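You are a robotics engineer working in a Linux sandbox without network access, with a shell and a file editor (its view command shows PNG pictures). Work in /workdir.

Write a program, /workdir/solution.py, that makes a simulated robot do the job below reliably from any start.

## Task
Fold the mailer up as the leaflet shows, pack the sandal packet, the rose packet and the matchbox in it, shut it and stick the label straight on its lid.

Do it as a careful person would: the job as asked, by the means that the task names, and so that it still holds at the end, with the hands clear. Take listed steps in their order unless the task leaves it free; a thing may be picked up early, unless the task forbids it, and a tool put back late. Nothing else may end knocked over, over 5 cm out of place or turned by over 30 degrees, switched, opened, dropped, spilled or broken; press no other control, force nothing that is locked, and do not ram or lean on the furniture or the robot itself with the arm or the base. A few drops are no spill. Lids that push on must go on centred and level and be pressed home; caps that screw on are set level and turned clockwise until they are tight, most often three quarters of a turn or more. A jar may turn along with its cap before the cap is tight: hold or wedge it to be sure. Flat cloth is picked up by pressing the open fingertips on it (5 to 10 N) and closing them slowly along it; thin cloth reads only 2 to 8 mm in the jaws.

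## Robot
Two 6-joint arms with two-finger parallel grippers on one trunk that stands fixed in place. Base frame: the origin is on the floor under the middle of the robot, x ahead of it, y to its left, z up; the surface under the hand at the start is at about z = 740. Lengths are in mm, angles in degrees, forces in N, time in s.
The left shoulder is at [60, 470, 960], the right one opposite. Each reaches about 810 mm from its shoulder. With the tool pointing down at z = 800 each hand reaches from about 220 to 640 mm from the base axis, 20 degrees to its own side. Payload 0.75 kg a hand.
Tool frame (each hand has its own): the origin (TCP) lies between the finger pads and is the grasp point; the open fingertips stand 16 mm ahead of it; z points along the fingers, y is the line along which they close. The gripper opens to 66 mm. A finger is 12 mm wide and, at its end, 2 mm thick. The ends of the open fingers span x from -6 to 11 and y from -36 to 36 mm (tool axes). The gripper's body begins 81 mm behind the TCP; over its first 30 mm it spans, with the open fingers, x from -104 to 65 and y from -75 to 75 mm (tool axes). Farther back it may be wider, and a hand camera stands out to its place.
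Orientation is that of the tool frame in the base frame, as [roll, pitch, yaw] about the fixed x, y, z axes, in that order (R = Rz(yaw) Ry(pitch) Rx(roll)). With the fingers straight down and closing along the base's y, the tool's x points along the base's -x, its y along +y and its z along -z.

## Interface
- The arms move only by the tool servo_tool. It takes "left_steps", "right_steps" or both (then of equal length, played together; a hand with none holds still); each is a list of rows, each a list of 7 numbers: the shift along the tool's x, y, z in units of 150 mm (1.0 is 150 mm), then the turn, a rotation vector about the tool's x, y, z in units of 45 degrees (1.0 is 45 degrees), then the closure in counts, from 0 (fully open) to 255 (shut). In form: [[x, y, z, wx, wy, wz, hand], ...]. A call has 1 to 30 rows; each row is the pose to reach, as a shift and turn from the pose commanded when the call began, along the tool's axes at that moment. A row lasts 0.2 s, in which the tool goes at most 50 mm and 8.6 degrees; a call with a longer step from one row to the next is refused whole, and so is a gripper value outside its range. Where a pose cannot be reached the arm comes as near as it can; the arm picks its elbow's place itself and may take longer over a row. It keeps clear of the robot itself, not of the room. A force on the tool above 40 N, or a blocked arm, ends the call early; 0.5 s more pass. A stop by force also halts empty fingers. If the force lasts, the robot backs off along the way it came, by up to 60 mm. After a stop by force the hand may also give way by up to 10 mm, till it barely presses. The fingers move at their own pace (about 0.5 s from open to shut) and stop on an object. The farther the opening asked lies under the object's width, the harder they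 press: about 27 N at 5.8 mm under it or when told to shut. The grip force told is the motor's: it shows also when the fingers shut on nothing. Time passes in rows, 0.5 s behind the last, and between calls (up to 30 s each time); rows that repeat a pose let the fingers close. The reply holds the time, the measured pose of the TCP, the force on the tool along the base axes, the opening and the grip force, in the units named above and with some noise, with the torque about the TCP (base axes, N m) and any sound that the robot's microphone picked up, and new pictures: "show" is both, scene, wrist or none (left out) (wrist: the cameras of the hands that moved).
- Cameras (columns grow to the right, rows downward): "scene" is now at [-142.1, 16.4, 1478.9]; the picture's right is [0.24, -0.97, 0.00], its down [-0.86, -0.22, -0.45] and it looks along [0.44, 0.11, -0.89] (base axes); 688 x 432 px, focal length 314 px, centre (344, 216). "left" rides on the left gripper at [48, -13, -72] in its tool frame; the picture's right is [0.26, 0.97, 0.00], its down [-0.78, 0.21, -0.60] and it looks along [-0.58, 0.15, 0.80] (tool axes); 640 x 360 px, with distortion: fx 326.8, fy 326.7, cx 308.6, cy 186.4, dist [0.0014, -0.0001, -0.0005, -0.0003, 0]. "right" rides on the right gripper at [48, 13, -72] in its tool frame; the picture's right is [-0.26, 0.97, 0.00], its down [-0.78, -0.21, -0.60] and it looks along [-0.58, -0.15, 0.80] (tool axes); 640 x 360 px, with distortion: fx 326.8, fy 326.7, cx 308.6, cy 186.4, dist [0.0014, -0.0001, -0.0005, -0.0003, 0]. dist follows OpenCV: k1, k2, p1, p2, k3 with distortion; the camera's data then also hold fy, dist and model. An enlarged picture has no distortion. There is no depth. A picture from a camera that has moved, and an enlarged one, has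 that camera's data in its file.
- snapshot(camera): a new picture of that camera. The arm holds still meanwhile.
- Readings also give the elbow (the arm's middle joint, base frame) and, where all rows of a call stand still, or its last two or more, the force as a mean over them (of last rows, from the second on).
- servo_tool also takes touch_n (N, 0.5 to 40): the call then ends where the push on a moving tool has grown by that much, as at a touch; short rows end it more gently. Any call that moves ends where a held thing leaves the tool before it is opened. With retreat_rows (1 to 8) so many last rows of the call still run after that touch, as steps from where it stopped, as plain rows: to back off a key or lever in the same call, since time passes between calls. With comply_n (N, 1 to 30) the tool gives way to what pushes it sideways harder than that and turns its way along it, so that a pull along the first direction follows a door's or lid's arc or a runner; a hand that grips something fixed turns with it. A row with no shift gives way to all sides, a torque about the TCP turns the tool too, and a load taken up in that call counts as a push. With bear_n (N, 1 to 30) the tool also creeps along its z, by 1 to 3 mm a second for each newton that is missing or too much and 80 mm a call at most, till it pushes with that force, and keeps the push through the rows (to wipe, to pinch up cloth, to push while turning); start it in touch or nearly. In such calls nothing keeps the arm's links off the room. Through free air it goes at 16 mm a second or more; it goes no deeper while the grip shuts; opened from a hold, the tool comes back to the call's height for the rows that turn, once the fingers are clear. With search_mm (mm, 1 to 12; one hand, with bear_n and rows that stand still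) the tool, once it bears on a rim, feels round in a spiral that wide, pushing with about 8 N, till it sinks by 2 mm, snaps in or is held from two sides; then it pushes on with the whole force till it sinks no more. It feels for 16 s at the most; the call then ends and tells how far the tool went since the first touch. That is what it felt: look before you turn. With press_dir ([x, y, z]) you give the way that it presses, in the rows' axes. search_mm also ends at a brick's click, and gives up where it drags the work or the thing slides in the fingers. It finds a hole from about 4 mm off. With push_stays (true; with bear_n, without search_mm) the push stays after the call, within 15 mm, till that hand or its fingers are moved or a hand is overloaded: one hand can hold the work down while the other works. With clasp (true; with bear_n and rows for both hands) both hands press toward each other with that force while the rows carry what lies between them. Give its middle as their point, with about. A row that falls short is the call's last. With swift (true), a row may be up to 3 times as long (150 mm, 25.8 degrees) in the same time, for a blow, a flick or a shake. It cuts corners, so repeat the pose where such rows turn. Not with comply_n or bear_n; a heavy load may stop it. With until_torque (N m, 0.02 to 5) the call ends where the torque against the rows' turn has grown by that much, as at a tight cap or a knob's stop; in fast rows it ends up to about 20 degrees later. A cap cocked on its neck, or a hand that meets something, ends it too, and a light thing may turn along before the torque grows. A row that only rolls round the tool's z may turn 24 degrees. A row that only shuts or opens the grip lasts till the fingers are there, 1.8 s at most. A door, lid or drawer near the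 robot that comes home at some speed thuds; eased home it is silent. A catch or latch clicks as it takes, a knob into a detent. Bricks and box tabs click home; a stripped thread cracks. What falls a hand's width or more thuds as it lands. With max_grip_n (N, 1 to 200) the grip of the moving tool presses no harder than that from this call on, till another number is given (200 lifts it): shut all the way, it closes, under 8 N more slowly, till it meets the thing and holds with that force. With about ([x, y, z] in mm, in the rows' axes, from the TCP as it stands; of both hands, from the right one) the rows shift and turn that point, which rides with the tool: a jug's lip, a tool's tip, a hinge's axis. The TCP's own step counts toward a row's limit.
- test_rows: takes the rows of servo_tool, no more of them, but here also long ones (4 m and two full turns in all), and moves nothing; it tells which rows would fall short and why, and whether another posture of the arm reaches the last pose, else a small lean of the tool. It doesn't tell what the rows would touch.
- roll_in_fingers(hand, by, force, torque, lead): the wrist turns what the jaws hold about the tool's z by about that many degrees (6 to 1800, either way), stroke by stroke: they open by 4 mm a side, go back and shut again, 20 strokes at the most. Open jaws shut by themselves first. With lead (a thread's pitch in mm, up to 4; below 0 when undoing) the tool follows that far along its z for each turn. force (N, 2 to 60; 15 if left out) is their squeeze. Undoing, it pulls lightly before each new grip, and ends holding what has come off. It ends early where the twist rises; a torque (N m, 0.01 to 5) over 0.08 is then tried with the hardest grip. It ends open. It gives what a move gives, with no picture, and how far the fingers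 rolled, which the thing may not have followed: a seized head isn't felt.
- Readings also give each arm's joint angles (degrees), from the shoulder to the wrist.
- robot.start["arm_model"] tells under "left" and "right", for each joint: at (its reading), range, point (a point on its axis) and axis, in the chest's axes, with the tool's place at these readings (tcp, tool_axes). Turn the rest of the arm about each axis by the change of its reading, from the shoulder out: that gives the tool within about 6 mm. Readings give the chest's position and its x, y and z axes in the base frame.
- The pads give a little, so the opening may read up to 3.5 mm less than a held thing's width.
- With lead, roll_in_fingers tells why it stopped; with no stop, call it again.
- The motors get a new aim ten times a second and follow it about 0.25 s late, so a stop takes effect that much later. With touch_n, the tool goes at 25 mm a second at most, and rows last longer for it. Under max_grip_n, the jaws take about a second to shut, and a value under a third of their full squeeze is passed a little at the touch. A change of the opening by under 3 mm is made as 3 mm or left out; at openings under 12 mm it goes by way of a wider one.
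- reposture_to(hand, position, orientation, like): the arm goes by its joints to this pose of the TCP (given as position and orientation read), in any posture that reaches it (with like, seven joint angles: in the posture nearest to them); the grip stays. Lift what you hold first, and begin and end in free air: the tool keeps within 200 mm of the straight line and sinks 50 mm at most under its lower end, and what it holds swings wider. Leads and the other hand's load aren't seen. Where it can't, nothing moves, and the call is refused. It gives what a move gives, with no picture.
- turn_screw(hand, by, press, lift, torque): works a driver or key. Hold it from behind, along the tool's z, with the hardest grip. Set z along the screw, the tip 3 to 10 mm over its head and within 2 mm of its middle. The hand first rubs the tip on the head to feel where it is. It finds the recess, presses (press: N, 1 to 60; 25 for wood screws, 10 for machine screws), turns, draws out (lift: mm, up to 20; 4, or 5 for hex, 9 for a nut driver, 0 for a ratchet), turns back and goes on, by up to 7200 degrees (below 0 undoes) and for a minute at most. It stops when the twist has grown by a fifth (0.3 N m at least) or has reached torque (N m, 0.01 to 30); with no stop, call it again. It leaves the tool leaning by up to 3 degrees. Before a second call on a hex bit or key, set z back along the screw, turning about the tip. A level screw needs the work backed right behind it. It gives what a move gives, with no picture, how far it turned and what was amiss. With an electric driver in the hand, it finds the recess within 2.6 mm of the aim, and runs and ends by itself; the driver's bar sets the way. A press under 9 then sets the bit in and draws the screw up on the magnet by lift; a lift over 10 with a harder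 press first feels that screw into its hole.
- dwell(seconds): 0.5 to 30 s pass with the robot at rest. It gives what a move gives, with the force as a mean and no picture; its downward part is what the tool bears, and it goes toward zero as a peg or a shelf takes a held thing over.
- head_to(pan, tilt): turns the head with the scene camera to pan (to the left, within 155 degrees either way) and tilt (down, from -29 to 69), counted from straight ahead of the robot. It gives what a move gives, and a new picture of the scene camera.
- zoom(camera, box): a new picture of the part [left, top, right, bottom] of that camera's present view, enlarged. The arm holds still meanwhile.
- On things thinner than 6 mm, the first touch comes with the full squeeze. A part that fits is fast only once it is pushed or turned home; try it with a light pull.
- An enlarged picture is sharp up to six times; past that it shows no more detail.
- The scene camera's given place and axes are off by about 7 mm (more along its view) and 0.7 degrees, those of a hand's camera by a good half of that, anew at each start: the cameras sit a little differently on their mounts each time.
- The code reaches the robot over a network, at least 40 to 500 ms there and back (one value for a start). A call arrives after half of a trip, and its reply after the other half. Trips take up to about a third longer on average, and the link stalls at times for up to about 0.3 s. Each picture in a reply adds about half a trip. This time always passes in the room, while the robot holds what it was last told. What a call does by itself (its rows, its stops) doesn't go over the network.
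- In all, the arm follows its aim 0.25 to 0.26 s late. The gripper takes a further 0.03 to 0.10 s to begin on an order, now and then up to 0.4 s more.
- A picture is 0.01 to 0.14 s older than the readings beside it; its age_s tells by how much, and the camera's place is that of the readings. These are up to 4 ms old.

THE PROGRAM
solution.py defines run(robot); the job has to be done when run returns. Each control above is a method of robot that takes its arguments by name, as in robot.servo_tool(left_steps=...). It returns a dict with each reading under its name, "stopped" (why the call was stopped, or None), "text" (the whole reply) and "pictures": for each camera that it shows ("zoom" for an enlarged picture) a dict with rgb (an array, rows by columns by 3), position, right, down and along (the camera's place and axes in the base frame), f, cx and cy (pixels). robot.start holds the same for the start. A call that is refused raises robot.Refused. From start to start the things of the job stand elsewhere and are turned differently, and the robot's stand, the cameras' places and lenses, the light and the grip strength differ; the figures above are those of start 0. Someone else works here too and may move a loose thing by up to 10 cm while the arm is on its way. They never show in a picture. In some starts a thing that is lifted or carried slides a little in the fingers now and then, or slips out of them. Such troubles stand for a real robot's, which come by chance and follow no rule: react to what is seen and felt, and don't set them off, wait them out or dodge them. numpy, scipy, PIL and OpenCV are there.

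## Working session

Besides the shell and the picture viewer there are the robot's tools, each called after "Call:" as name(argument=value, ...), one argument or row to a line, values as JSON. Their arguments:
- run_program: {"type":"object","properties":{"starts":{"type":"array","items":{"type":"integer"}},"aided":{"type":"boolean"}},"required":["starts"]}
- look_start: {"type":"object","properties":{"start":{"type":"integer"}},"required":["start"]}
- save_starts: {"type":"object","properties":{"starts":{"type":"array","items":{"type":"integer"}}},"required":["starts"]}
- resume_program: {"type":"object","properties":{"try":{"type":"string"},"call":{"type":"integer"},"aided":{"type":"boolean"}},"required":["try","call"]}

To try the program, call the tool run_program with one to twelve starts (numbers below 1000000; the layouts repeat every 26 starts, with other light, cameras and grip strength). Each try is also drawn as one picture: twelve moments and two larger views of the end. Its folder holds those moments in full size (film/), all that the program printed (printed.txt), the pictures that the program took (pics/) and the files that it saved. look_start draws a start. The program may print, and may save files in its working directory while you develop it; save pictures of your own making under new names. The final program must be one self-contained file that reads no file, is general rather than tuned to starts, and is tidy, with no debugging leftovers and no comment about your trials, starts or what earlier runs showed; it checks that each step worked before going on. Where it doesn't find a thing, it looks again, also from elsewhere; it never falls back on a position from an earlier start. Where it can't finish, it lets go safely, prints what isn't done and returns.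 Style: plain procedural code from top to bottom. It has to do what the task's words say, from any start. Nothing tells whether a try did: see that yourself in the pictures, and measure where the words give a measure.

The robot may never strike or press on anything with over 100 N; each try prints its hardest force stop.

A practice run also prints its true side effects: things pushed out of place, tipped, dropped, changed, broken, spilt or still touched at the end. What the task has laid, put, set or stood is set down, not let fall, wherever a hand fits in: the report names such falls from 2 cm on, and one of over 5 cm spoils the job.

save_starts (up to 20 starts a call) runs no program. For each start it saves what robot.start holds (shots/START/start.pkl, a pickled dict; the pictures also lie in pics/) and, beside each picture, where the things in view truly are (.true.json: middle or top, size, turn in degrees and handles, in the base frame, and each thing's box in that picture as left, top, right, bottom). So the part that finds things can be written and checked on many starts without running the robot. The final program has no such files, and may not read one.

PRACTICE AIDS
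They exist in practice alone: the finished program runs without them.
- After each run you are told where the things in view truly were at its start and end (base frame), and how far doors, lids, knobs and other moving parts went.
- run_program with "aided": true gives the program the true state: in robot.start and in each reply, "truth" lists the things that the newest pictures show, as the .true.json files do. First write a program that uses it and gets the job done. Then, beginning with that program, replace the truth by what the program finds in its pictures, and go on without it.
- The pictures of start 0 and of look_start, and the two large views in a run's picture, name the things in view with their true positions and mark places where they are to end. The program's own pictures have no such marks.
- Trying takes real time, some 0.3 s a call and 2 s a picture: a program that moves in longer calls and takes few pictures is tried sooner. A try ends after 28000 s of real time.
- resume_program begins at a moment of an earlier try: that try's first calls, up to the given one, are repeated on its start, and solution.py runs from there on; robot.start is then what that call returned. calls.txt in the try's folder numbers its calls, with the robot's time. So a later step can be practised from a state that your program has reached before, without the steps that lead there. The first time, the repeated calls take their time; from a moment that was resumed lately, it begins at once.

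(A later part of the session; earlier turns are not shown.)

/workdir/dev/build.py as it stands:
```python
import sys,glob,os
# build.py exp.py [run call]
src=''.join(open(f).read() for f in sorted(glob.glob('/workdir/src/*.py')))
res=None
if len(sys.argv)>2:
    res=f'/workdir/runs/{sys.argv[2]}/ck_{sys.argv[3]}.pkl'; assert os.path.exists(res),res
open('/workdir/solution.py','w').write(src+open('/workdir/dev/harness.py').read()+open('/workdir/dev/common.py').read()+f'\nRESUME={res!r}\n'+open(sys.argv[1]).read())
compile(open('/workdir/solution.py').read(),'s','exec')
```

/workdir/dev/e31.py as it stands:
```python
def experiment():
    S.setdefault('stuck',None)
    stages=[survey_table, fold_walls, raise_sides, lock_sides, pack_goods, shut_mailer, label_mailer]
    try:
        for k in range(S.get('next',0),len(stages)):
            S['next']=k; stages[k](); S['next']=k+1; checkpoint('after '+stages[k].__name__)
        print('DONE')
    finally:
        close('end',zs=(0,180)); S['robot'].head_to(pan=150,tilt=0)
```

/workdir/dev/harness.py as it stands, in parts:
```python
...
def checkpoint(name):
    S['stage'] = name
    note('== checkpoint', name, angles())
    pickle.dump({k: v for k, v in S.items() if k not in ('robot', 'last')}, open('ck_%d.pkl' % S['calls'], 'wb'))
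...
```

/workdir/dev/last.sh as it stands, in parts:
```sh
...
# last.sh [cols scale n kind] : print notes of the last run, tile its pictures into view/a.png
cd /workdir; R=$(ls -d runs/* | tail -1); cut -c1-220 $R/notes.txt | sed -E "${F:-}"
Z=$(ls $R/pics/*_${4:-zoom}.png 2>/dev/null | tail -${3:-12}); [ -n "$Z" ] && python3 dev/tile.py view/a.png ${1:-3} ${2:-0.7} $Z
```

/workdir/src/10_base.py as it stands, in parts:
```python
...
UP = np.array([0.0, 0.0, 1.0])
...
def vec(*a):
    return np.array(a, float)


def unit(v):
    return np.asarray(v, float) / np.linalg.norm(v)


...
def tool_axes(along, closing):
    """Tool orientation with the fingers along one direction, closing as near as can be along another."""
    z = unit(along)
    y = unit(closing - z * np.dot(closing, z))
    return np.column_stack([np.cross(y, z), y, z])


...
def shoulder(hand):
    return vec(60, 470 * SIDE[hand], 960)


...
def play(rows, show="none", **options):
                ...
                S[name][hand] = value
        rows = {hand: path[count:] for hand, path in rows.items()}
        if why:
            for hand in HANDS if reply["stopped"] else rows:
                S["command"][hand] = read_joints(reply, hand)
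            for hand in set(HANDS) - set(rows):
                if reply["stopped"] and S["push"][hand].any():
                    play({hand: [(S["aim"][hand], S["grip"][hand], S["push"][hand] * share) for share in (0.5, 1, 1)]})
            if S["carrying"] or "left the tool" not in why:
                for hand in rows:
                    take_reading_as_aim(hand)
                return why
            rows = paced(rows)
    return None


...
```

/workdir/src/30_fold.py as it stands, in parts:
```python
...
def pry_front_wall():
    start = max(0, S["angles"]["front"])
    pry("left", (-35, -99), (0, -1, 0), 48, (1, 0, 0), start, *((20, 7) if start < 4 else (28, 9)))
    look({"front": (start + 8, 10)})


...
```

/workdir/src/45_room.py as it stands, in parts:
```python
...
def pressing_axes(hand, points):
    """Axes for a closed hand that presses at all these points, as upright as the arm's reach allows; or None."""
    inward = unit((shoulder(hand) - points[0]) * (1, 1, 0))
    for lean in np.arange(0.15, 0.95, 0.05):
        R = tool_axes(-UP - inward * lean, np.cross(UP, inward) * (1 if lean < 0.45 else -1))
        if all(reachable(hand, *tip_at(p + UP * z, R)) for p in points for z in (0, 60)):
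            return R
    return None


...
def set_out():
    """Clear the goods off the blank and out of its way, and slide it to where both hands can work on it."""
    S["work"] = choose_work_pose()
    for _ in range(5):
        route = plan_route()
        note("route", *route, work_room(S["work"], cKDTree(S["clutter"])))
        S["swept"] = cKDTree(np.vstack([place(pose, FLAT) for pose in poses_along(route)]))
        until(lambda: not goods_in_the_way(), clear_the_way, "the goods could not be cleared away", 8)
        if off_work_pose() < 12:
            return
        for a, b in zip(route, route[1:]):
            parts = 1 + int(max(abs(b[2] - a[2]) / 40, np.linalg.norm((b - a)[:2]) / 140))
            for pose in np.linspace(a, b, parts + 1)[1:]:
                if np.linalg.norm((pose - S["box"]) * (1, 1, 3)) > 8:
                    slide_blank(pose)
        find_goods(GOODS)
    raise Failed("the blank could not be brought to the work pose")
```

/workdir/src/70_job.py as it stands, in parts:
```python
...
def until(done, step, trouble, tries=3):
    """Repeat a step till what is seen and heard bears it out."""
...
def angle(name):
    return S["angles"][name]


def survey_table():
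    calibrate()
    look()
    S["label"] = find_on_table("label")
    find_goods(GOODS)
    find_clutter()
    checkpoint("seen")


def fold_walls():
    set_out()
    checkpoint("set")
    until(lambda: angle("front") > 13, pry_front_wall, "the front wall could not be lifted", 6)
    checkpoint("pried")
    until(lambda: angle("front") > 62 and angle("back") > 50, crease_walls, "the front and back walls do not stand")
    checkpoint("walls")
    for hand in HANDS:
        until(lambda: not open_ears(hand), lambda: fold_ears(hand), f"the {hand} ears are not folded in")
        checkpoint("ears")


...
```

```bash
cd /workdir && python3 - <<'E'
p='src/45_room.py'; s=open(p).read()
s=s.replace('''    """Axes for a closed hand that presses at all these points, as upright as the arm's reach allows; or None."""
    inward = unit((shoulder(hand) - points[0]) * (1, 1, 0))
    for lean in np.arange(0.15, 0.95, 0.05):
        R = tool_axes(-UP - inward * lean, np.cross(UP, inward) * (1 if lean < 0.45 else -1))
''','''    """Axes for a closed hand that presses at all these points, leaning towards its shoulder as its reach needs; or None."""
    inward = unit((shoulder(hand) - points[0]) * (1, 1, 0))
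    for lean in np.r_[np.arange(0.45, 0.95, 0.05), 0.4, 0.3, 0.2]:
        R = tool_axes(-UP - inward * lean, np.cross(inward, UP) if lean > 0.42 else vec(0, 1, 0))
''')
s=s.replace("parts = 1 + int(max(abs(b[2] - a[2]) / 40, np.linalg.norm((b - a)[:2]) / 140))","parts = 1 + int(abs(b[2] - a[2]) / 40)")
open(p,'w').write(s)
E
python3 dev/build.py dev/e31.py && (timeout 570 python3 dev/d2.py "range(0,26,2)" > /tmp/a.txt & timeout 570 python3 dev/d2.py "range(1,26,2)" > /tmp/b.txt; wait; cat /tmp/a.txt /tmp/b.txt | grep -v "hover label\|take_label<" | cut -c1-150)
```

```text
0
   work [352. -12. -90.] 16 {'rows': 284, 'calls': 32} 2
  pick<pack<pack_goods right clutter 2.1
2
   work [352. -20. -90.] 17 {'rows': 254, 'calls': 31} 2
4
   work [352. -32. -90.] 15 {'rows': 242, 'calls': 31} 2
6
  swing<put_aside<<genexpr><clear_the_way<set_out right clutter 2.8
  set_down<put_aside<<genexpr><clear_the_way<set_out right clutter 2.9
   work [352. -12. -90.] 29 {'rows': 769, 'calls': 87} 5
  pick<pack<pack_goods right clutter 2.6
8
   work [352. -36. -90.] 16 {'rows': 276, 'calls': 32} 2
10
   work [349. -12. -90.] 15 {'rows': 251, 'calls': 31} 2
12
   work [349. -44. -87.] 4 {'rows': 286, 'calls': 32} 2
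14
   work [352. -12. -90.] 18 {'rows': 290, 'calls': 32} 3
16
   work [349. -12. -90.] 16 {'rows': 249, 'calls': 31} 2
18
   work [352. -12. -90.] 24 {'rows': 79, 'calls': 9} 2
20
   work [352. -20. -90.] 16 {'rows': 241, 'calls': 31} 2
22
   work [352. -12. -90.] 17 {'rows': 178, 'calls': 20} 2
24
   work [352. -12. -90.] 27 {'rows': 163, 'calls': 20} 2
1
   work [352. -12. -90.] 15 {'rows': 154, 'calls': 20} 2
3
   work [352. -12. -90.] 19 {'rows': 251, 'calls': 31} 2
5
   work [352. -12. -90.] 19 {'rows': 267, 'calls': 31} 2
7
   work [352. -12. -90.] 36 {'rows': 257, 'calls': 31} 2
9
   work [352.  36. -93.] 16 {'rows': 276, 'calls': 32} 2
11
   work [349. -12. -90.] 15 {'rows': 164, 'calls': 20} 2
13
   work [349. -12. -90.] 15 {'rows': 81, 'calls': 9} 2
15
   work [352. -20. -93.] 17 {'rows': 164, 'calls': 20} 2
  pick<put_aside<pack<pack_goods right clutter 1.3
17
   work [352. -36. -93.] 16 {'rows': 190, 'calls': 20} 2
19
   work [349. -12. -90.] 15 {'rows': 255, 'calls': 31} 2
21
   work [352. -12. -90.] 32 {'rows': 162, 'calls': 20} 2
23
   work [349. -36. -90.] 15 {'rows': 190, 'calls': 21} 2
25
   work [349. -36. -87.] 13 {'rows': 295, 'calls': 32} 2
```

```bash
cd /workdir && python3 - <<'E'
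p='src/70_job.py'; s=open(p).read()
s=s.replace('''def fold_walls():
    set_out()
    checkpoint("set")
    until(lambda: angle("front") > 13, pry_front_wall, "the front wall could not be lifted", 6)
''','''def start_front_wall():
    set_out()
    checkpoint("set")
    pry_front_wall()


def fold_walls():
    until(lambda: angle("front") > 13, start_front_wall, "the front wall could not be lifted", 6)
''')
open(p,'w').write(s)
E
cat > dev/sum.py <<'E'
# sum.py RUN [regex] : compact summary of each start's notes
import sys,glob,re
pat=sys.argv[2] if len(sys.argv)>2 else None
for d in sorted(glob.glob('/workdir/runs/%s_*'%sys.argv[1]),key=lambda d:int(d.split('start')[1])):
    try: L=open(d+'/notes.txt').read().splitlines()
    except Exception: print(d,'no notes'); continue
    name=d.split('_')[-1]
    if pat:
        for l in L:
            if re.search(pat,l): print(name[5:],re.sub(r' +',' ',l)[:170])
        continue
    cks=[l for l in L if 'checkpoint' in l]
    last=re.search(r'(\[\d+\]) == checkpoint ([a-z_ ]+)',cks[-1]).groups() if cks else ''
    stops=[re.sub(r'.*?(\[\d+\]).*?!! (.{0,50}).*',r'\1\2',l) for l in L if '!!' in l and 'left the tool' not in l]
    print(name,*last,'| pries',sum('] pry ' in l for l in L),'clicks',sum('click' in l and 'sound' in l for l in L),'lost',sum(' lost ' in l for l in L),
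          'sounds',[re.sub(r'.*?(\[\d+\]).*heard (.*)',r'\1\2',l) for l in L if 'sound' in l and 'click' not in l],*[l for l in L if 'FAILED' in l or 'Error' in l],*stops[:4])
E
python3 dev/build.py dev/e31.py && timeout 500 python3 dev/d2.py "[1]" && python3 dev/sum.py 068
```

```text
1
   work [352. -12. -90.] 15 {'rows': 154, 'calls': 20} 2
      hover label (1, 35, 0)
  take_label<stick_label<label_mailer left clutter -1.1
start1 [271] side up  | pries 7 clicks 1 lost 0 sounds [] [301] FAILED the left side is not locked
start6 [359] side up  | pries 6 clicks 1 lost 3 sounds [] [391] FAILED the left side is not locked [366]stopped in row 21 (left hand): the force on the to [368]stopped in row 4 (left hand): the force on the too
start13 [194] locked  | pries 4 clicks 1 lost 0 sounds [] [246] FAILED the left side does not stand
start16 [186] side up  | pries 3 clicks 0 lost 0 sounds [] [228] FAILED the right side is not locked [203]stopped in row 19 (right hand): the force on the t [205]stopped in row 4 (right hand): the force on the to [207]stopped in row 27 (right hand): the force on the t
```

Call:
run_program(
  starts=[0,2,3,4,8,9,10,12,14,15],
  aided=true,
)

```text
start 0: the program ran to its end; ended at 953 s after 342 calls; force stops 1, the hardest at 45 N; side effects: none; picture: runs/071_start0/film.png
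truly, at the start (base frame, mm): mailer middle [388.0, -16.0, 741.0], turned -81.0 degrees; sandal packet middle [306.0, -178.0, 752.0], turned 137.0 degrees; mailer inside top [392.0, -15.0, 742.0], turned -81.0 degrees; rose packet middle [537.0, -114.0, 753.0], turned -162.0 degrees; matchbox middle [643.0, -188.0, 748.0], turned 65.0 degrees; label middle [423.0, 334.0, 815.0], turned -70.0 degrees; green pot middle [330.0, -310.0, 762.0], turned -90.0 degrees; mailer right inner wall middle [413.0, -176.0, 741.0], turned to 0.0 degrees (shut 90.0, open 0.0); mailer left outer wall middle [371.0, 93.0, 741.0], turned to -0.0 degrees (shut 90.0, open 0.0); mailer left wall top middle [367.0, 119.0, 741.0], turned to -0.0 degrees (shut 90.0, open 0.0); mailer left front ear middle [299.0, 77.0, 741.0], turned to -0.0 degrees (shut 90.0, open 0.0); mailer right wall top middle [409.0, -150.0, 741.0], turned to 0.0 degrees (shut 90.0, open 0.0); mailer left inner wall middle [363.0, 144.0, 741.0], turned to -0.0 degrees (shut 90.0, open 0.0); mailer right front ear middle [332.0, -131.0, 741.0], turned to -0.0 degrees (shut 90.0, open 0.0); mailer right outer wall middle [405.0, -124.0, 741.0], turned to 0.0 degrees (shut 90.0, open 0.0); mailer left back ear middle [444.0, 100.0, 741.0], turned to 0.0 degrees (shut 90.0, open 0.0)
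truly, at the end (base frame, mm): mailer middle [375.0, -8.0, 741.0], turned -90.0 degrees; sandal packet middle [537.0, -227.0, 751.0], turned 150.0 degrees; mailer inside top [379.0, -8.0, 742.0], turned -90.0 degrees; rose packet middle [624.0, -259.0, 751.0], turned 90.0 degrees; matchbox middle [643.0, -188.0, 748.0], turned 65.0 degrees; label middle [423.0, 334.0, 815.0], turned -70.0 degrees; purple pot middle [330.0, -386.0, 762.0], turned -90.0 degrees; red pot middle [330.0, -462.0, 762.0], turned -90.0 degrees; green pot middle [330.0, -310.0, 762.0], turned -90.0 degrees; yellow pot middle [330.0, -538.0, 762.0], turned -90.0 degrees; label feeder middle [464.0, 348.0, 777.0], turned -70.0 degrees; short divider middle [515.0, -381.0, 761.0], turned 0.0 degrees; short divider middle [515.0, -345.0, 761.0], turned 0.0 degrees; long divider middle [515.0, -309.0, 761.0], turned 0.0 degrees; gift box middle [515.0, -540.0, 777.0], turned -90.0 degrees; brass burner middle [395.0, -660.0, 768.0], turned -90.0 degrees
truly, parts that move: mailer right inner wall turns from 90 (shut) to 0 (open) degrees: 0 at the start, 0 to 102.3 on the way, 90.4 at the end; mailer left outer wall turns from 90 (shut) to 0 (open) degrees: -0 at the start, -0.7 to 93.2 on the way, 30.2 at the end; mailer left wall top turns from 90 (shut) to 0 (open) degrees: -0 at the start, -0 to 119 on the way, 75.5 at the end; mailer left front ear turns from 90 (shut) to 0 (open) degrees: -0 at the start, -0 to 139.9 on the way, 83.7 at the end; mailer right wall top turns from 90 (shut) to 0 (open) degrees: 0 at the start, 0 to 89.9 on the way, 88.7 at the end; mailer left inner wall turns from 90 (shut) to 0 (open) degrees: -0 at the start, -0.1 to 128.6 on the way, 8.4 at the end; mailer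 right front ear turns from 90 (shut) to 0 (open) degrees: -0 at the start, -1.5 to 137.2 on the way, 89.4 at the end; mailer right outer wall turns from 90 (shut) to 0 (open) degrees: 0 at the start, -0.8 to 92 on the way, 89.4 at the end
FAILED the left side is not locked

start 2: the program ran to its end; ended at 809 s after 306 calls; force stops 0; side effects: none; picture: runs/071_start2/film.png
truly, at the start (base frame, mm): mailer middle [366.0, -54.0, 741.0], turned -87.0 degrees; sandal packet middle [540.0, -158.0, 753.0], turned -65.0 degrees; mailer inside top [370.0, -53.0, 742.0], turned -87.0 degrees; rose packet middle [653.0, -235.0, 751.0], turned -170.0 degrees; matchbox middle [364.0, -218.0, 750.0], turned -77.0 degrees; label middle [405.0, 278.0, 815.0], turned -60.0 degrees; mailer left outer wall middle [359.0, 56.0, 741.0], turned to -0.0 degrees (shut 90.0, open 0.0); mailer left wall top middle [358.0, 82.0, 741.0], turned to -0.0 degrees (shut 90.0, open 0.0); mailer left inner wall middle [356.0, 108.0, 741.0], turned to -0.0 degrees (shut 90.0, open 0.0); mailer left front ear middle [286.0, 47.0, 741.0], turned to -0.0 degrees (shut 90.0, open 0.0); mailer left back ear middle [433.0, 56.0, 741.0], turned to 0.0 degrees (shut 90.0, open 0.0); mailer front wall middle [292.0, -58.0, 741.0], turned to -0.0 degrees (shut 90.0, open 0.0); mailer back wall middle [441.0, -49.0, 741.0], turned to -0.0 degrees (shut 90.0, open 0.0); mailer left lid wing middle [511.0, 50.0, 741.0], turned to 0.0 degrees (shut 90.0, open 0.0); mailer right front ear middle [299.0, -163.0, 741.0], turned to -0.0 degrees (shut 90.0, open 0.0); mailer right outer wall middle [373.0, -163.0, 741.0], turned to -0.0 degrees (shut 90.0, open 0.0)
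truly, at the end (base frame, mm): mailer middle [373.0, -40.0, 741.0], turned -86.0 degrees; sandal packet middle [589.0, -291.0, 751.0], turned -1.0 degrees; mailer inside top [377.0, -40.0, 742.0], turned -86.0 degrees; rose packet middle [653.0, -235.0, 751.0], turned -170.0 degrees; matchbox middle [513.0, -275.0, 748.0], turned 119.0 degrees; label middle [405.0, 278.0, 815.0], turned -60.0 degrees; purple pot middle [330.0, -436.0, 762.0], turned -90.0 degrees; green pot middle [330.0, -360.0, 762.0], turned -90.0 degrees; red pot middle [330.0, -512.0, 762.0], turned -90.0 degrees; label feeder middle [442.0, 300.0, 777.0], turned -60.0 degrees; yellow pot middle [330.0, -588.0, 762.0], turned -90.0 degrees; short divider middle [515.0, -395.0, 761.0], turned 0.0 degrees; short divider middle [515.0, -431.0, 761.0], turned 0.0 degrees; long divider middle [515.0, -359.0, 761.0], turned 0.0 degrees; mailer right wall top middle [381.0, -155.0, 781.0], turned to 44.2 degrees (shut 90.0, open 0.0); mailer right inner wall middle [379.0, -134.0, 793.0], turned to 58.9 degrees (shut 90.0, open 0.0)
truly, parts that move: mailer left outer wall turns from 90 (shut) to 0 (open) degrees: -0 at the start, -0.6 to 94.8 on the way, 40.8 at the end; mailer left wall top turns from 90 (shut) to 0 (open) degrees: -0 at the start, -0 to 5.8 on the way, 1.2 at the end; mailer left inner wall turns from 90 (shut) to 0 (open) degrees: -0 at the start, -0.6 to 27.9 on the way, 12.1 at the end; mailer left front ear turns from 90 (shut) to 0 (open) degrees: -0 at the start, -0 to 141.1 on the way, 83.5 at the end; mailer left back ear turns from 90 (shut) to 0 (open) degrees: 0 at the start, 0 to 146.7 on the way, 77.9 at the end; mailer front wall turns from 90 (shut) to 0 (open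) degrees: -0 at the start, -6.8 to 132.3 on the way, 77.9 at the end; mailer back wall turns from 90 (shut) to 0 (open) degrees: -0 at the start, -0 to 102.3 on the way, 68.8 at the end; mailer left lid wing turns from 90 (shut) to 0 (open) degrees: 0 at the start, 0 to 0 on the way, 0 at the end
FAILED the right side is not locked

start 3: the program ran to its end; ended at 873 s after 308 calls; force stops 1, the hardest at 46 N; side effects: none; picture: runs/071_start3/film.png
truly, at the start (base frame, mm): mailer middle [392.0, 21.0, 741.0], turned -67.0 degrees; sandal packet middle [364.0, -253.0, 751.0], turned 87.0 degrees; mailer inside top [396.0, 23.0, 742.0], turned -67.0 degrees; rose packet middle [384.0, -176.0, 751.0], turned 101.0 degrees; matchbox middle [561.0, -167.0, 748.0], turned -162.0 degrees; label middle [497.0, 280.0, 815.0], turned -115.0 degrees; green pot middle [280.0, -310.0, 762.0], turned -90.0 degrees; long divider middle [465.0, -309.0, 761.0], turned 0.0 degrees; mailer right front ear middle [366.0, -104.0, 741.0], turned to -0.0 degrees (shut 90.0, open 0.0); mailer left front ear middle [284.0, 89.0, 741.0], turned to -0.0 degrees (shut 90.0, open 0.0); short divider middle [465.0, -345.0, 761.0], turned 0.0 degrees; mailer right inner wall middle [456.0, -128.0, 741.0], turned to 0.0 degrees (shut 90.0, open 0.0); mailer left wall top middle [339.0, 147.0, 741.0], turned to -0.0 degrees (shut 90.0, open 0.0); mailer left outer wall middle [349.0, 122.0, 741.0], turned to -0.0 degrees (shut 90.0, open 0.0); mailer right wall top middle [446.0, -104.0, 741.0], turned to 0.0 degrees (shut 90.0, open 0.0); mailer left inner wall middle [329.0, 170.0, 741.0], turned to -0.0 degrees (shut 90.0, open 0.0)
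truly, at the end (base frame, mm): mailer middle [367.0, -6.0, 741.0], turned -89.0 degrees; sandal packet middle [604.0, -272.0, 751.0], turned -59.0 degrees; mailer inside top [371.0, -6.0, 742.0], turned -89.0 degrees; rose packet middle [501.0, -240.0, 751.0], turned -60.0 degrees; matchbox middle [561.0, -167.0, 748.0], turned -162.0 degrees; label middle [497.0, 280.0, 815.0], turned -115.0 degrees; purple pot middle [280.0, -386.0, 762.0], turned -90.0 degrees; red pot middle [280.0, -462.0, 762.0], turned -90.0 degrees; green pot middle [280.0, -310.0, 762.0], turned -90.0 degrees; yellow pot middle [280.0, -538.0, 762.0], turned -90.0 degrees; short divider middle [465.0, -381.0, 761.0], turned 0.0 degrees; short divider middle [465.0, -345.0, 761.0], turned 0.0 degrees; long divider middle [465.0, -309.0, 761.0], turned 0.0 degrees; gift box middle [465.0, -540.0, 777.0], turned -90.0 degrees; brass burner middle [345.0, -660.0, 768.0], turned -90.0 degrees; mailer right lid wing middle [423.0, -100.0, 841.0], turned to -0.1 degrees (shut 90.0, open 0.0)
truly, parts that move: mailer right front ear turns from 90 (shut) to 0 (open) degrees: -0 at the start, -1.5 to 139.3 on the way, 89.4 at the end; mailer left front ear turns from 90 (shut) to 0 (open) degrees: -0 at the start, -0 to 139.5 on the way, 83.8 at the end; mailer right inner wall turns from 90 (shut) to 0 (open) degrees: 0 at the start, 0 to 97.7 on the way, 90.8 at the end; mailer left wall top turns from 90 (shut) to 0 (open) degrees: -0 at the start, -0 to 110.9 on the way, 71.1 at the end; mailer left outer wall turns from 90 (shut) to 0 (open) degrees: -0 at the start, -0.6 to 95.1 on the way, 33.9 at the end; mailer right wall top turns from 90 (shut) to 0 (open) degrees: 0 at the start, 0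 to 89.2 on the way, 88.3 at the end; mailer left inner wall turns from 90 (shut) to 0 (open) degrees: -0 at the start, -0 to 127 on the way, 17.3 at the end; mailer left back ear turns from 90 (shut) to 0 (open) degrees: 0 at the start, 0 to 146.6 on the way, 97.8 at the end
FAILED the left side is not locked

start 4: the program ran to its end; ended at 799 s after 303 calls; force stops 1, the hardest at 48 N; side effects: none; picture: runs/071_start4/film.png
truly, at the start (base frame, mm): mailer middle [314.0, -67.0, 741.0], turned -91.0 degrees; sandal packet middle [472.0, -190.0, 753.0], turned -9.0 degrees; mailer inside top [318.0, -67.0, 742.0], turned -91.0 degrees; rose packet middle [578.0, -178.0, 751.0], turned 37.0 degrees; matchbox middle [307.0, -228.0, 750.0], turned 164.0 degrees; label middle [390.0, 281.0, 815.0], turned -100.0 degrees; mailer left inner wall middle [316.0, 95.0, 741.0], turned to -0.0 degrees (shut 90.0, open 0.0); mailer left wall top middle [316.0, 70.0, 741.0], turned to -0.0 degrees (shut 90.0, open 0.0); mailer left outer wall middle [316.0, 43.0, 741.0], turned to -0.0 degrees (shut 90.0, open 0.0); mailer left back ear middle [389.0, 38.0, 741.0], turned to 0.0 degrees (shut 90.0, open 0.0); green pot middle [330.0, -360.0, 762.0], turned -90.0 degrees; mailer left front ear middle [242.0, 40.0, 741.0], turned to -0.0 degrees (shut 90.0, open 0.0); mailer left lid wing middle [466.0, 26.0, 741.0], turned to 0.0 degrees (shut 90.0, open 0.0); mailer right inner wall middle [312.0, -229.0, 741.0], turned to -0.0 degrees (shut 90.0, open 0.0); label feeder middle [432.0, 274.0, 777.0], turned -100.0 degrees; mailer right wall top middle [312.0, -203.0, 741.0], turned to -0.0 degrees (shut 90.0, open 0.0)
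truly, at the end (base frame, mm): mailer middle [372.0, -33.0, 741.0], turned -90.0 degrees; sandal packet middle [523.0, -264.0, 751.0], turned 121.0 degrees; mailer inside top [376.0, -33.0, 742.0], turned -90.0 degrees; rose packet middle [578.0, -178.0, 751.0], turned 37.0 degrees; matchbox middle [598.0, -293.0, 748.0], turned 119.0 degrees; label middle [390.0, 281.0, 815.0], turned -100.0 degrees; purple pot middle [330.0, -436.0, 762.0], turned -90.0 degrees; green pot middle [330.0, -360.0, 762.0], turned -90.0 degrees; red pot middle [330.0, -512.0, 762.0], turned -90.0 degrees; label feeder middle [432.0, 274.0, 777.0], turned -100.0 degrees; yellow pot middle [330.0, -588.0, 762.0], turned -90.0 degrees; short divider middle [515.0, -431.0, 761.0], turned 0.0 degrees; short divider middle [515.0, -395.0, 761.0], turned 0.0 degrees; long divider middle [515.0, -359.0, 761.0], turned 0.0 degrees; mailer right lid wing middle [426.0, -128.0, 841.0], turned to -0.1 degrees (shut 90.0, open 0.0); gift box middle [515.0, -590.0, 777.0], turned -90.0 degrees
truly, parts that move: mailer left inner wall turns from 90 (shut) to 0 (open) degrees: -0 at the start, -0.1 to 127.8 on the way, 23.7 at the end; mailer left wall top turns from 90 (shut) to 0 (open) degrees: -0 at the start, -0.2 to 114.6 on the way, 67.6 at the end; mailer left outer wall turns from 90 (shut) to 0 (open) degrees: -0 at the start, -0.6 to 94.3 on the way, 37.2 at the end; mailer left back ear turns from 90 (shut) to 0 (open) degrees: 0 at the start, 0 to 148.3 on the way, 113.7 at the end; mailer left front ear turns from 90 (shut) to 0 (open) degrees: -0 at the start, -0 to 137.5 on the way, 84 at the end; mailer left lid wing turns from 90 (shut) to 0 (open) degrees: 0 at the start, 0 to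 0.3 on the way, 0.3 at the end; mailer right inner wall turns from 90 (shut) to 0 (open) degrees: -0 at the start, -0 to 103.2 on the way, 90.2 at the end; mailer right wall top turns from 90 (shut) to 0 (open) degrees: -0 at the start, -0.1 to 90.2 on the way, 88.9 at the end
FAILED the left side is not locked

start 8: the program ran to its end; ended at 919 s after 329 calls; force stops 1, the hardest at 48 N; side effects: none; picture: runs/071_start8/film.png
truly, at the start (base frame, mm): mailer middle [361.0, -50.0, 741.0], turned -79.0 degrees; sandal packet middle [467.0, -224.0, 752.0], turned -68.0 degrees; mailer inside top [365.0, -49.0, 742.0], turned -79.0 degrees; rose packet middle [339.0, -234.0, 753.0], turned -78.0 degrees; matchbox middle [556.0, -241.0, 748.0], turned 75.0 degrees; label middle [392.0, 276.0, 815.0], turned -85.0 degrees; mailer right inner wall middle [393.0, -209.0, 741.0], turned to -0.0 degrees (shut 90.0, open 0.0); mailer right wall top middle [388.0, -183.0, 741.0], turned to -0.0 degrees (shut 90.0, open 0.0); mailer right front ear middle [310.0, -167.0, 741.0], turned to -0.0 degrees (shut 90.0, open 0.0); mailer right outer wall middle [383.0, -158.0, 741.0], turned to -0.0 degrees (shut 90.0, open 0.0); green pot middle [330.0, -360.0, 762.0], turned -90.0 degrees; mailer right back ear middle [454.0, -139.0, 741.0], turned to 0.0 degrees (shut 90.0, open 0.0); mailer front wall middle [288.0, -64.0, 741.0], turned to 0.0 degrees (shut 90.0, open 0.0); long divider middle [515.0, -359.0, 761.0], turned 0.0 degrees; mailer back wall middle [435.0, -35.0, 741.0], turned to -0.0 degrees (shut 90.0, open 0.0); purple pot middle [330.0, -436.0, 762.0], turned -90.0 degrees
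truly, at the end (base frame, mm): mailer middle [365.0, -31.0, 741.0], turned -91.0 degrees; sandal packet middle [396.0, -320.0, 751.0], turned 31.0 degrees; mailer inside top [369.0, -32.0, 742.0], turned -91.0 degrees; rose packet middle [470.0, -291.0, 751.0], turned 120.0 degrees; matchbox middle [556.0, -241.0, 748.0], turned 75.0 degrees; label middle [392.0, 276.0, 815.0], turned -85.0 degrees; purple pot middle [330.0, -436.0, 762.0], turned -90.0 degrees; green pot middle [330.0, -360.0, 762.0], turned -90.0 degrees; red pot middle [330.0, -512.0, 762.0], turned -90.0 degrees; label feeder middle [435.0, 279.0, 777.0], turned -85.0 degrees; yellow pot middle [330.0, -588.0, 762.0], turned -90.0 degrees; short divider middle [515.0, -395.0, 761.0], turned 0.0 degrees; short divider middle [515.0, -431.0, 761.0], turned 0.0 degrees; long divider middle [515.0, -359.0, 761.0], turned 0.0 degrees; mailer right lid wing middle [417.0, -127.0, 841.0], turned to -0.5 degrees (shut 90.0, open 0.0); gift box middle [515.0, -590.0, 777.0], turned -90.0 degrees
truly, parts that move: mailer right inner wall turns from 90 (shut) to 0 (open) degrees: -0 at the start, -0 to 100.2 on the way, 89.5 at the end; mailer right wall top turns from 90 (shut) to 0 (open) degrees: -0 at the start, -0 to 90.7 on the way, 89.6 at the end; mailer right front ear turns from 90 (shut) to 0 (open) degrees: -0 at the start, -1.5 to 143.9 on the way, 89.4 at the end; mailer right outer wall turns from 90 (shut) to 0 (open) degrees: -0 at the start, -0.4 to 93.4 on the way, 89.4 at the end; mailer right back ear turns from 90 (shut) to 0 (open) degrees: 0 at the start, 0 to 148.4 on the way, 89.4 at the end; mailer front wall turns from 90 (shut) to 0 (open) degrees: 0 at the start, -6.8 to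 132.4 on the way, 88.4 at the end; mailer back wall turns from 90 (shut) to 0 (open) degrees: -0 at the start, -0 to 101.5 on the way, 88.4 at the end; mailer left back ear turns from 90 (shut) to 0 (open) degrees: 0 at the start, 0 to 146.9 on the way, 116.8 at the end
FAILED the left side is not locked

start 9: the program ran to its end; ended at 851 s after 305 calls; force stops 1, the hardest at 40 N; side effects: none; picture: runs/071_start9/film.png
truly, at the start (base frame, mm): mailer middle [399.0, 142.0, 741.0], turned -82.0 degrees; sandal packet middle [310.0, -178.0, 751.0], turned -123.0 degrees; mailer inside top [403.0, 143.0, 742.0], turned -82.0 degrees; rose packet middle [558.0, -181.0, 751.0], turned -111.0 degrees; matchbox middle [427.0, -143.0, 748.0], turned -55.0 degrees; label middle [577.0, 327.0, 815.0], turned -78.0 degrees; mailer left outer wall middle [384.0, 251.0, 741.0], turned to -0.0 degrees (shut 90.0, open 0.0); green pot middle [330.0, -260.0, 762.0], turned -90.0 degrees; mailer left front ear middle [312.0, 237.0, 741.0], turned to -0.0 degrees (shut 90.0, open 0.0); mailer left wall top middle [381.0, 277.0, 741.0], turned to -0.0 degrees (shut 90.0, open 0.0); mailer left inner wall middle [377.0, 303.0, 741.0], turned to 0.0 degrees (shut 90.0, open 0.0); mailer front wall middle [325.0, 132.0, 741.0], turned to 0.0 degrees (shut 90.0, open 0.0); mailer left back ear middle [458.0, 256.0, 741.0], turned to 0.0 degrees (shut 90.0, open 0.0); mailer right inner wall middle [420.0, -18.0, 741.0], turned to 0.0 degrees (shut 90.0, open 0.0); mailer back wall middle [473.0, 152.0, 741.0], turned to -0.0 degrees (shut 90.0, open 0.0); mailer right front ear middle [340.0, 28.0, 741.0], turned to -0.0 degrees (shut 90.0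, open 0.0)
truly, at the end (base frame, mm): mailer middle [363.0, 21.0, 741.0], turned -96.0 degrees; sandal packet middle [458.0, -203.0, 751.0], turned 119.0 degrees; mailer inside top [367.0, 21.0, 742.0], turned -96.0 degrees; rose packet middle [558.0, -181.0, 751.0], turned -111.0 degrees; matchbox middle [429.0, -350.0, 748.0], turned -60.0 degrees; label middle [577.0, 327.0, 815.0], turned -78.0 degrees; red pot middle [330.0, -412.0, 762.0], turned -90.0 degrees; purple pot middle [330.0, -336.0, 762.0], turned -90.0 degrees; yellow pot middle [330.0, -488.0, 762.0], turned -90.0 degrees; green pot middle [330.0, -260.0, 762.0], turned -90.0 degrees; brass burner middle [395.0, -610.0, 768.0], turned -90.0 degrees; gift box middle [515.0, -490.0, 777.0], turned -90.0 degrees; mailer left inner wall middle [378.0, 162.0, 792.0], turned to 7.1 degrees (shut 90.0, open 0.0); short divider middle [515.0, -331.0, 761.0], turned 0.0 degrees; short divider middle [515.0, -295.0, 761.0], turned 0.0 degrees; mailer left wall top middle [376.0, 145.0, 773.0], turned to 1.2 degrees (shut 90.0, open 0.0)
truly, parts that move: mailer left outer wall turns from 90 (shut) to 0 (open) degrees: -0 at the start, -0.6 to 93.2 on the way, 40 at the end; mailer left front ear turns from 90 (shut) to 0 (open) degrees: -0 at the start, -0.1 to 140.3 on the way, 83.1 at the end; mailer left wall top turns from 90 (shut) to 0 (open) degrees: -0 at the start, -0.2 to 12.7 on the way, 1.2 at the end; mailer left inner wall turns from 90 (shut) to 0 (open) degrees: 0 at the start, 0 to 18.4 on the way, 7.1 at the end; mailer front wall turns from 90 (shut) to 0 (open) degrees: 0 at the start, -7.2 to 133.6 on the way, 79 at the end; mailer left back ear turns from 90 (shut) to 0 (open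) degrees: 0 at the start, 0 to 146.5 on the way, 79.1 at the end; mailer right inner wall turns from 90 (shut) to 0 (open) degrees: 0 at the start, 0 to 116.4 on the way, 68.7 at the end; mailer back wall turns from 90 (shut) to 0 (open) degrees: -0 at the start, -0 to 101.9 on the way, 69 at the end
FAILED the right side is not locked

start 10: the program ran to its end; ended at 790 s after 306 calls; force stops 0; side effects: none; picture: runs/071_start10/film.png
truly, at the start (base frame, mm): mailer middle [299.0, -30.0, 741.0], turned -98.0 degrees; sandal packet middle [283.0, -205.0, 753.0], turned -24.0 degrees; mailer inside top [303.0, -31.0, 742.0], turned -98.0 degrees; rose packet middle [452.0, -231.0, 751.0], turned -25.0 degrees; matchbox middle [447.0, -134.0, 750.0], turned -178.0 degrees; label middle [328.0, 343.0, 815.0], turned -84.0 degrees; mailer left outer wall middle [315.0, 79.0, 741.0], turned to -0.0 degrees (shut 90.0, open 0.0); mailer left back ear middle [387.0, 63.0, 741.0], turned to 0.0 degrees (shut 90.0, open 0.0); mailer left wall top middle [319.0, 105.0, 741.0], turned to -0.0 degrees (shut 90.0, open 0.0); mailer left inner wall middle [323.0, 130.0, 741.0], turned to -0.0 degrees (shut 90.0, open 0.0); mailer left front ear middle [242.0, 85.0, 741.0], turned to -0.0 degrees (shut 90.0, open 0.0); mailer back wall middle [373.0, -41.0, 741.0], turned to -0.0 degrees (shut 90.0, open 0.0); mailer left lid wing middle [462.0, 41.0, 741.0], turned to 0.0 degrees (shut 90.0, open 0.0); mailer front wall middle [225.0, -19.0, 741.0], turned to -0.0 degrees (shut 90.0, open 0.0); mailer lid middle [446.0, -52.0, 741.0], turned to -0.0 degrees (shut 90.0, open 0.0); mailer tuck flap middle [516.0, -63.0, 741.0], turned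 to 0.0 degrees (shut 90.0, open 0.0)
truly, at the end (base frame, mm): mailer middle [355.0, -30.0, 741.0], turned -93.0 degrees; sandal packet middle [622.0, -279.0, 751.0], turned -61.0 degrees; mailer inside top [359.0, -30.0, 742.0], turned -93.0 degrees; rose packet middle [452.0, -231.0, 751.0], turned -25.0 degrees; matchbox middle [545.0, -250.0, 748.0], turned 118.0 degrees; label feeder middle [371.0, 348.0, 777.0], turned -84.0 degrees; purple pot middle [280.0, -386.0, 762.0], turned -90.0 degrees; red pot middle [280.0, -462.0, 762.0], turned -90.0 degrees; green pot middle [280.0, -310.0, 762.0], turned -90.0 degrees; yellow pot middle [280.0, -538.0, 762.0], turned -90.0 degrees; short divider middle [465.0, -381.0, 761.0], turned 0.0 degrees; short divider middle [465.0, -345.0, 761.0], turned 0.0 degrees; long divider middle [465.0, -309.0, 761.0], turned 0.0 degrees; gift box middle [465.0, -540.0, 777.0], turned -90.0 degrees; mailer right wall top middle [350.0, -146.0, 780.0], turned to 36.2 degrees (shut 90.0, open 0.0); brass burner middle [345.0, -660.0, 768.0], turned -90.0 degrees
truly, parts that move: mailer left outer wall turns from 90 (shut) to 0 (open) degrees: -0 at the start, -0.6 to 94.2 on the way, 21 at the end; mailer left back ear turns from 90 (shut) to 0 (open) degrees: 0 at the start, 0 to 144.8 on the way, 72 at the end; mailer left wall top turns from 90 (shut) to 0 (open) degrees: -0 at the start, -0 to 12 on the way, 1.2 at the end; mailer left inner wall turns from 90 (shut) to 0 (open) degrees: -0 at the start, -0 to 24.9 on the way, 10.5 at the end; mailer left front ear turns from 90 (shut) to 0 (open) degrees: -0 at the start, -0.1 to 141.7 on the way, 84 at the end; mailer back wall turns from 90 (shut) to 0 (open)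 degrees: -0 at the start, -0 to 101.3 on the way, 68.5 at the end; mailer left lid wing turns from 90 (shut) to 0 (open) degrees: 0 at the start, 0 to 1.2 on the way, 1.2 at the end; mailer front wall turns from 90 (shut) to 0 (open) degrees: -0 at the start, -6.3 to 133.5 on the way, 78.7 at the end
FAILED the right side is not locked

start 12: the program ran to its end; ended at 133 s after 47 calls; force stops 0; side effects: order rose is still touched; picture: runs/071_start12/film.png
truly, at the start (base frame, mm): mailer middle [312.0, 28.0, 741.0], turned -87.0 degrees; sandal packet middle [412.0, -249.0, 751.0], turned 112.0 degrees; mailer inside top [316.0, 28.0, 742.0], turned -87.0 degrees; rose packet middle [581.0, -121.0, 751.0], turned -92.0 degrees; matchbox middle [523.0, -226.0, 748.0], turned 5.0 degrees; label middle [427.0, 208.0, 815.0], turned -62.0 degrees; mailer right inner wall middle [320.0, -133.0, 741.0], turned to 0.0 degrees (shut 90.0, open 0.0); mailer right wall top middle [318.0, -108.0, 741.0], turned to -0.0 degrees (shut 90.0, open 0.0); mailer right back ear middle [390.0, -74.0, 741.0], turned to 0.0 degrees (shut 90.0, open 0.0); mailer right outer wall middle [317.0, -82.0, 741.0], turned to -0.0 degrees (shut 90.0, open 0.0); mailer left outer wall middle [308.0, 138.0, 741.0], turned to -0.0 degrees (shut 90.0, open 0.0); mailer left back ear middle [381.0, 137.0, 741.0], turned to 0.0 degrees (shut 90.0, open 0.0); mailer back wall middle [387.0, 32.0, 741.0], turned to -0.0 degrees (shut 90.0, open 0.0); mailer left wall top middle [306.0, 164.0, 741.0], turned to -0.0 degrees (shut 90.0, open 0.0); mailer right lid wing middle [467.0, -60.0, 741.0], turned to 0.0 degrees (shut 90.0, open 0.0); mailer left inner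 wall middle [305.0, 190.0, 741.0], turned to 0.0 degrees (shut 90.0, open 0.0)
truly, at the end (base frame, mm): mailer middle [312.0, 28.0, 741.0], turned -87.0 degrees; sandal packet middle [412.0, -249.0, 751.0], turned 112.0 degrees; mailer inside top [316.0, 28.0, 742.0], turned -87.0 degrees; rose packet middle [277.0, -410.0, 1020.0], turned 90.0 degrees; matchbox middle [523.0, -226.0, 748.0], turned 5.0 degrees; label middle [427.0, 208.0, 815.0], turned -62.0 degrees; purple pot middle [280.0, -436.0, 762.0], turned -90.0 degrees; green pot middle [280.0, -360.0, 762.0], turned -90.0 degrees; red pot middle [280.0, -512.0, 762.0], turned -90.0 degrees; yellow pot middle [280.0, -588.0, 762.0], turned -90.0 degrees; long divider middle [465.0, -359.0, 761.0], turned 0.0 degrees; label feeder middle [465.0, 228.0, 777.0], turned -62.0 degrees; mailer left inner wall middle [305.0, 190.0, 741.0], turned to 0.0 degrees (shut 90.0, open 0.0); gift box middle [465.0, -590.0, 777.0], turned -90.0 degrees; mailer left wall top middle [306.0, 164.0, 741.0], turned to -0.0 degrees (shut 90.0, open 0.0); mailer left outer wall middle [308.0, 138.0, 741.0], turned to -0.0 degrees (shut 90.0, open 0.0)
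truly, parts that move: mailer right inner wall turns from 90 (shut) to 0 (open) degrees: 0 at the start, 0 to 0 on the way, 0 at the end; mailer right wall top turns from 90 (shut) to 0 (open) degrees: -0 at the start, -0 to -0 on the way, -0 at the end; mailer right back ear turns from 90 (shut) to 0 (open) degrees: 0 at the start, 0 to 0 on the way, 0 at the end; mailer right outer wall turns from 90 (shut) to 0 (open) degrees: -0 at the start, -0 to -0 on the way, -0 at the end; mailer left outer wall turns from 90 (shut) to 0 (open) degrees: -0 at the start, -0 to -0 on the way, -0 at the end; mailer left back ear turns from 90 (shut) to 0 (open) degrees: 0 at the start, 0 to 0 on the way, 0 at the end; mailer back wall turns from 90 (shut) to 0 (open) degrees: -0 at the start, -0 to -0 on the way, -0 at the end; mailer left wall top turns from 90 (shut) to 0 (open) degrees: -0 at the start, -0 to -0 on the way, -0 at the end
FAILED the rose packet was not found

start 14: the program ran to its end; ended at 849 s after 309 calls; force stops 0; side effects: none; picture: runs/071_start14/film.png
truly, at the start (base frame, mm): mailer middle [415.0, 103.0, 741.0], turned -64.0 degrees; sandal packet middle [559.0, -76.0, 751.0], turned -147.0 degrees; mailer inside top [418.0, 105.0, 742.0], turned -64.0 degrees; rose packet middle [451.0, -138.0, 751.0], turned 48.0 degrees; matchbox middle [628.0, -171.0, 748.0], turned -71.0 degrees; label middle [472.0, 377.0, 815.0], turned -85.0 degrees; green pot middle [380.0, -260.0, 762.0], turned -90.0 degrees; mailer right front ear middle [394.0, -24.0, 741.0], turned to -0.0 degrees (shut 90.0, open 0.0); mailer left outer wall middle [367.0, 202.0, 741.0], turned to -0.0 degrees (shut 90.0, open 0.0); mailer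 left wall top middle [356.0, 226.0, 741.0], turned to -0.0 degrees (shut 90.0, open 0.0); mailer left inner wall middle [345.0, 249.0, 741.0], turned to -0.0 degrees (shut 90.0, open 0.0); mailer left front ear middle [303.0, 166.0, 741.0], turned to -0.0 degrees (shut 90.0, open 0.0); mailer left back ear middle [435.0, 230.0, 741.0], turned to 0.0 degrees (shut 90.0, open 0.0); mailer right inner wall middle [485.0, -43.0, 741.0], turned to 0.0 degrees (shut 90.0, open 0.0); mailer right wall top middle [474.0, -20.0, 741.0], turned to -0.0 degrees (shut 90.0, open 0.0); mailer right outer wall middle [463.0, 4.0, 741.0], turned to -0.0 degrees (shut 90.0, open 0.0)
truly, at the end (base frame, mm): mailer middle [376.0, 41.0, 741.0], turned -89.0 degrees; sandal packet middle [530.0, -198.0, 751.0], turned 119.0 degrees; mailer inside top [380.0, 41.0, 742.0], turned -89.0 degrees; rose packet middle [470.0, -335.0, 751.0], turned 0.0 degrees; matchbox middle [628.0, -171.0, 748.0], turned -71.0 degrees; label middle [472.0, 377.0, 815.0], turned -85.0 degrees; red pot middle [380.0, -412.0, 762.0], turned -90.0 degrees; purple pot middle [380.0, -336.0, 762.0], turned -90.0 degrees; yellow pot middle [380.0, -488.0, 762.0], turned -90.0 degrees; green pot middle [380.0, -260.0, 762.0], turned -90.0 degrees; mailer left inner wall middle [372.0, 190.0, 781.0], turned to 19.4 degrees (shut 90.0, open 0.0); label feeder middle [515.0, 381.0, 777.0], turned -85.0 degrees; mailer left lid wing middle [429.0, 137.0, 841.0], turned to -1.5 degrees (shut 90.0, open 0.0); brass burner middle [445.0, -610.0, 768.0], turned -90.0 degrees; mailer left wall top middle [373.0, 172.0, 763.0], turned to 1.0 degrees (shut 90.0, open 0.0); gift box middle [565.0, -490.0, 777.0], turned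 -90.0 degrees
truly, parts that move: mailer right front ear turns from 90 (shut) to 0 (open) degrees: -0 at the start, -1.5 to 137.6 on the way, 89.4 at the end; mailer left outer wall turns from 90 (shut) to 0 (open) degrees: -0 at the start, -0.6 to 93.1 on the way, 25.9 at the end; mailer left wall top turns from 90 (shut) to 0 (open) degrees: -0 at the start, -1 to 15.6 on the way, 1 at the end; mailer left inner wall turns from 90 (shut) to 0 (open) degrees: -0 at the start, -0 to 41.7 on the way, 19.4 at the end; mailer left front ear turns from 90 (shut) to 0 (open) degrees: -0 at the start, -0 to 140.9 on the way, 83.4 at the end; mailer left back ear turns from 90 (shut) to 0 (open) degrees: 0 at the start, 0 to 146.7 on the way, 86.8 at the end; mailer right inner wall turns from 90 (shut) to 0 (open) degrees: 0 at the start, 0 to 98.3 on the way, 89.1 at the end; mailer right wall top turns from 90 (shut) to 0 (open) degrees: -0 at the start, -0 to 91.2 on the way, 90 at the end
FAILED the left side is not locked

start 15: the program ran to its end; ended at 992 s after 364 calls; force stops 1, the hardest at 47 N; side effects: none; picture: runs/071_start15/film.png
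truly, at the start (base frame, mm): mailer middle [345.0, -67.0, 741.0], turned -83.0 degrees; sandal packet middle [293.0, -270.0, 751.0], turned 75.0 degrees; mailer inside top [349.0, -67.0, 742.0], turned -83.0 degrees; rose packet middle [572.0, -287.0, 751.0], turned 156.0 degrees; matchbox middle [617.0, -169.0, 748.0], turned -15.0 degrees; label middle [476.0, 267.0, 815.0], turned -113.0 degrees; mailer right wall top middle [360.0, -203.0, 741.0], turned to -0.0 degrees (shut 90.0, open 0.0); mailer right inner wall middle [363.0, -228.0, 741.0], turned to 0.0 degrees (shut 90.0, open 0.0); mailer right outer wall middle [357.0, -176.0, 741.0], turned to -0.0 degrees (shut 90.0, open 0.0); mailer right front ear middle [284.0, -180.0, 741.0], turned to -0.0 degrees (shut 90.0, open 0.0); mailer right back ear middle [429.0, -164.0, 741.0], turned to 0.0 degrees (shut 90.0, open 0.0); green pot middle [330.0, -360.0, 762.0], turned -90.0 degrees; mailer left wall top middle [329.0, 68.0, 741.0], turned to -0.0 degrees (shut 90.0, open 0.0); mailer left outer wall middle [332.0, 42.0, 741.0], turned to -0.0 degrees (shut 90.0, open 0.0); mailer left inner wall middle [326.0, 94.0, 741.0], turned to 0.0 degrees (shut 90.0, open 0.0); mailer left back ear middle [405.0, 46.0, 741.0], turned to 0.0 degrees (shut 90.0, open 0.0)
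truly, at the end (base frame, mm): mailer middle [360.0, -14.0, 741.0], turned -86.0 degrees; sandal packet middle [518.0, -246.0, 751.0], turned 149.0 degrees; mailer inside top [364.0, -14.0, 742.0], turned -86.0 degrees; rose packet middle [572.0, -287.0, 751.0], turned 156.0 degrees; matchbox middle [617.0, -169.0, 748.0], turned -15.0 degrees; label middle [476.0, 267.0, 815.0], turned -113.0 degrees; purple pot middle [330.0, -436.0, 762.0], turned -90.0 degrees; green pot middle [330.0, -360.0, 762.0], turned -90.0 degrees; red pot middle [330.0, -512.0, 762.0], turned -90.0 degrees; yellow pot middle [330.0, -588.0, 762.0], turned -90.0 degrees; short divider middle [515.0, -431.0, 761.0], turned 0.0 degrees; short divider middle [515.0, -395.0, 761.0], turned 0.0 degrees; long divider middle [515.0, -359.0, 761.0], turned 0.0 degrees; label feeder middle [516.0, 250.0, 777.0], turned -113.0 degrees; mailer right lid wing middle [420.0, -105.0, 841.0], turned to -0.6 degrees (shut 90.0, open 0.0); gift box middle [515.0, -590.0, 777.0], turned -90.0 degrees
truly, parts that move: mailer right wall top turns from 90 (shut) to 0 (open) degrees: -0 at the start, -0.2 to 93.6 on the way, 91 at the end; mailer right inner wall turns from 90 (shut) to 0 (open) degrees: 0 at the start, 0 to 95.9 on the way, 88.1 at the end; mailer right outer wall turns from 90 (shut) to 0 (open) degrees: -0 at the start, -0.4 to 92.5 on the way, 89.4 at the end; mailer right front ear turns from 90 (shut) to 0 (open) degrees: -0 at the start, -3.1 to 141 on the way, 89.4 at the end; mailer right back ear turns from 90 (shut) to 0 (open) degrees: 0 at the start, 0 to 149.9 on the way, 89.4 at the end; mailer left wall top turns from 90 (shut) to 0 (open) degrees: -0 at the start, -0.2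 to 130.4 on the way, 72.9 at the end; mailer left outer wall turns from 90 (shut) to 0 (open) degrees: -0 at the start, -0.6 to 93.4 on the way, 36.9 at the end; mailer left inner wall turns from 90 (shut) to 0 (open) degrees: 0 at the start, -13.7 to 128.3 on the way, 9.3 at the end
FAILED the left side is not locked
```

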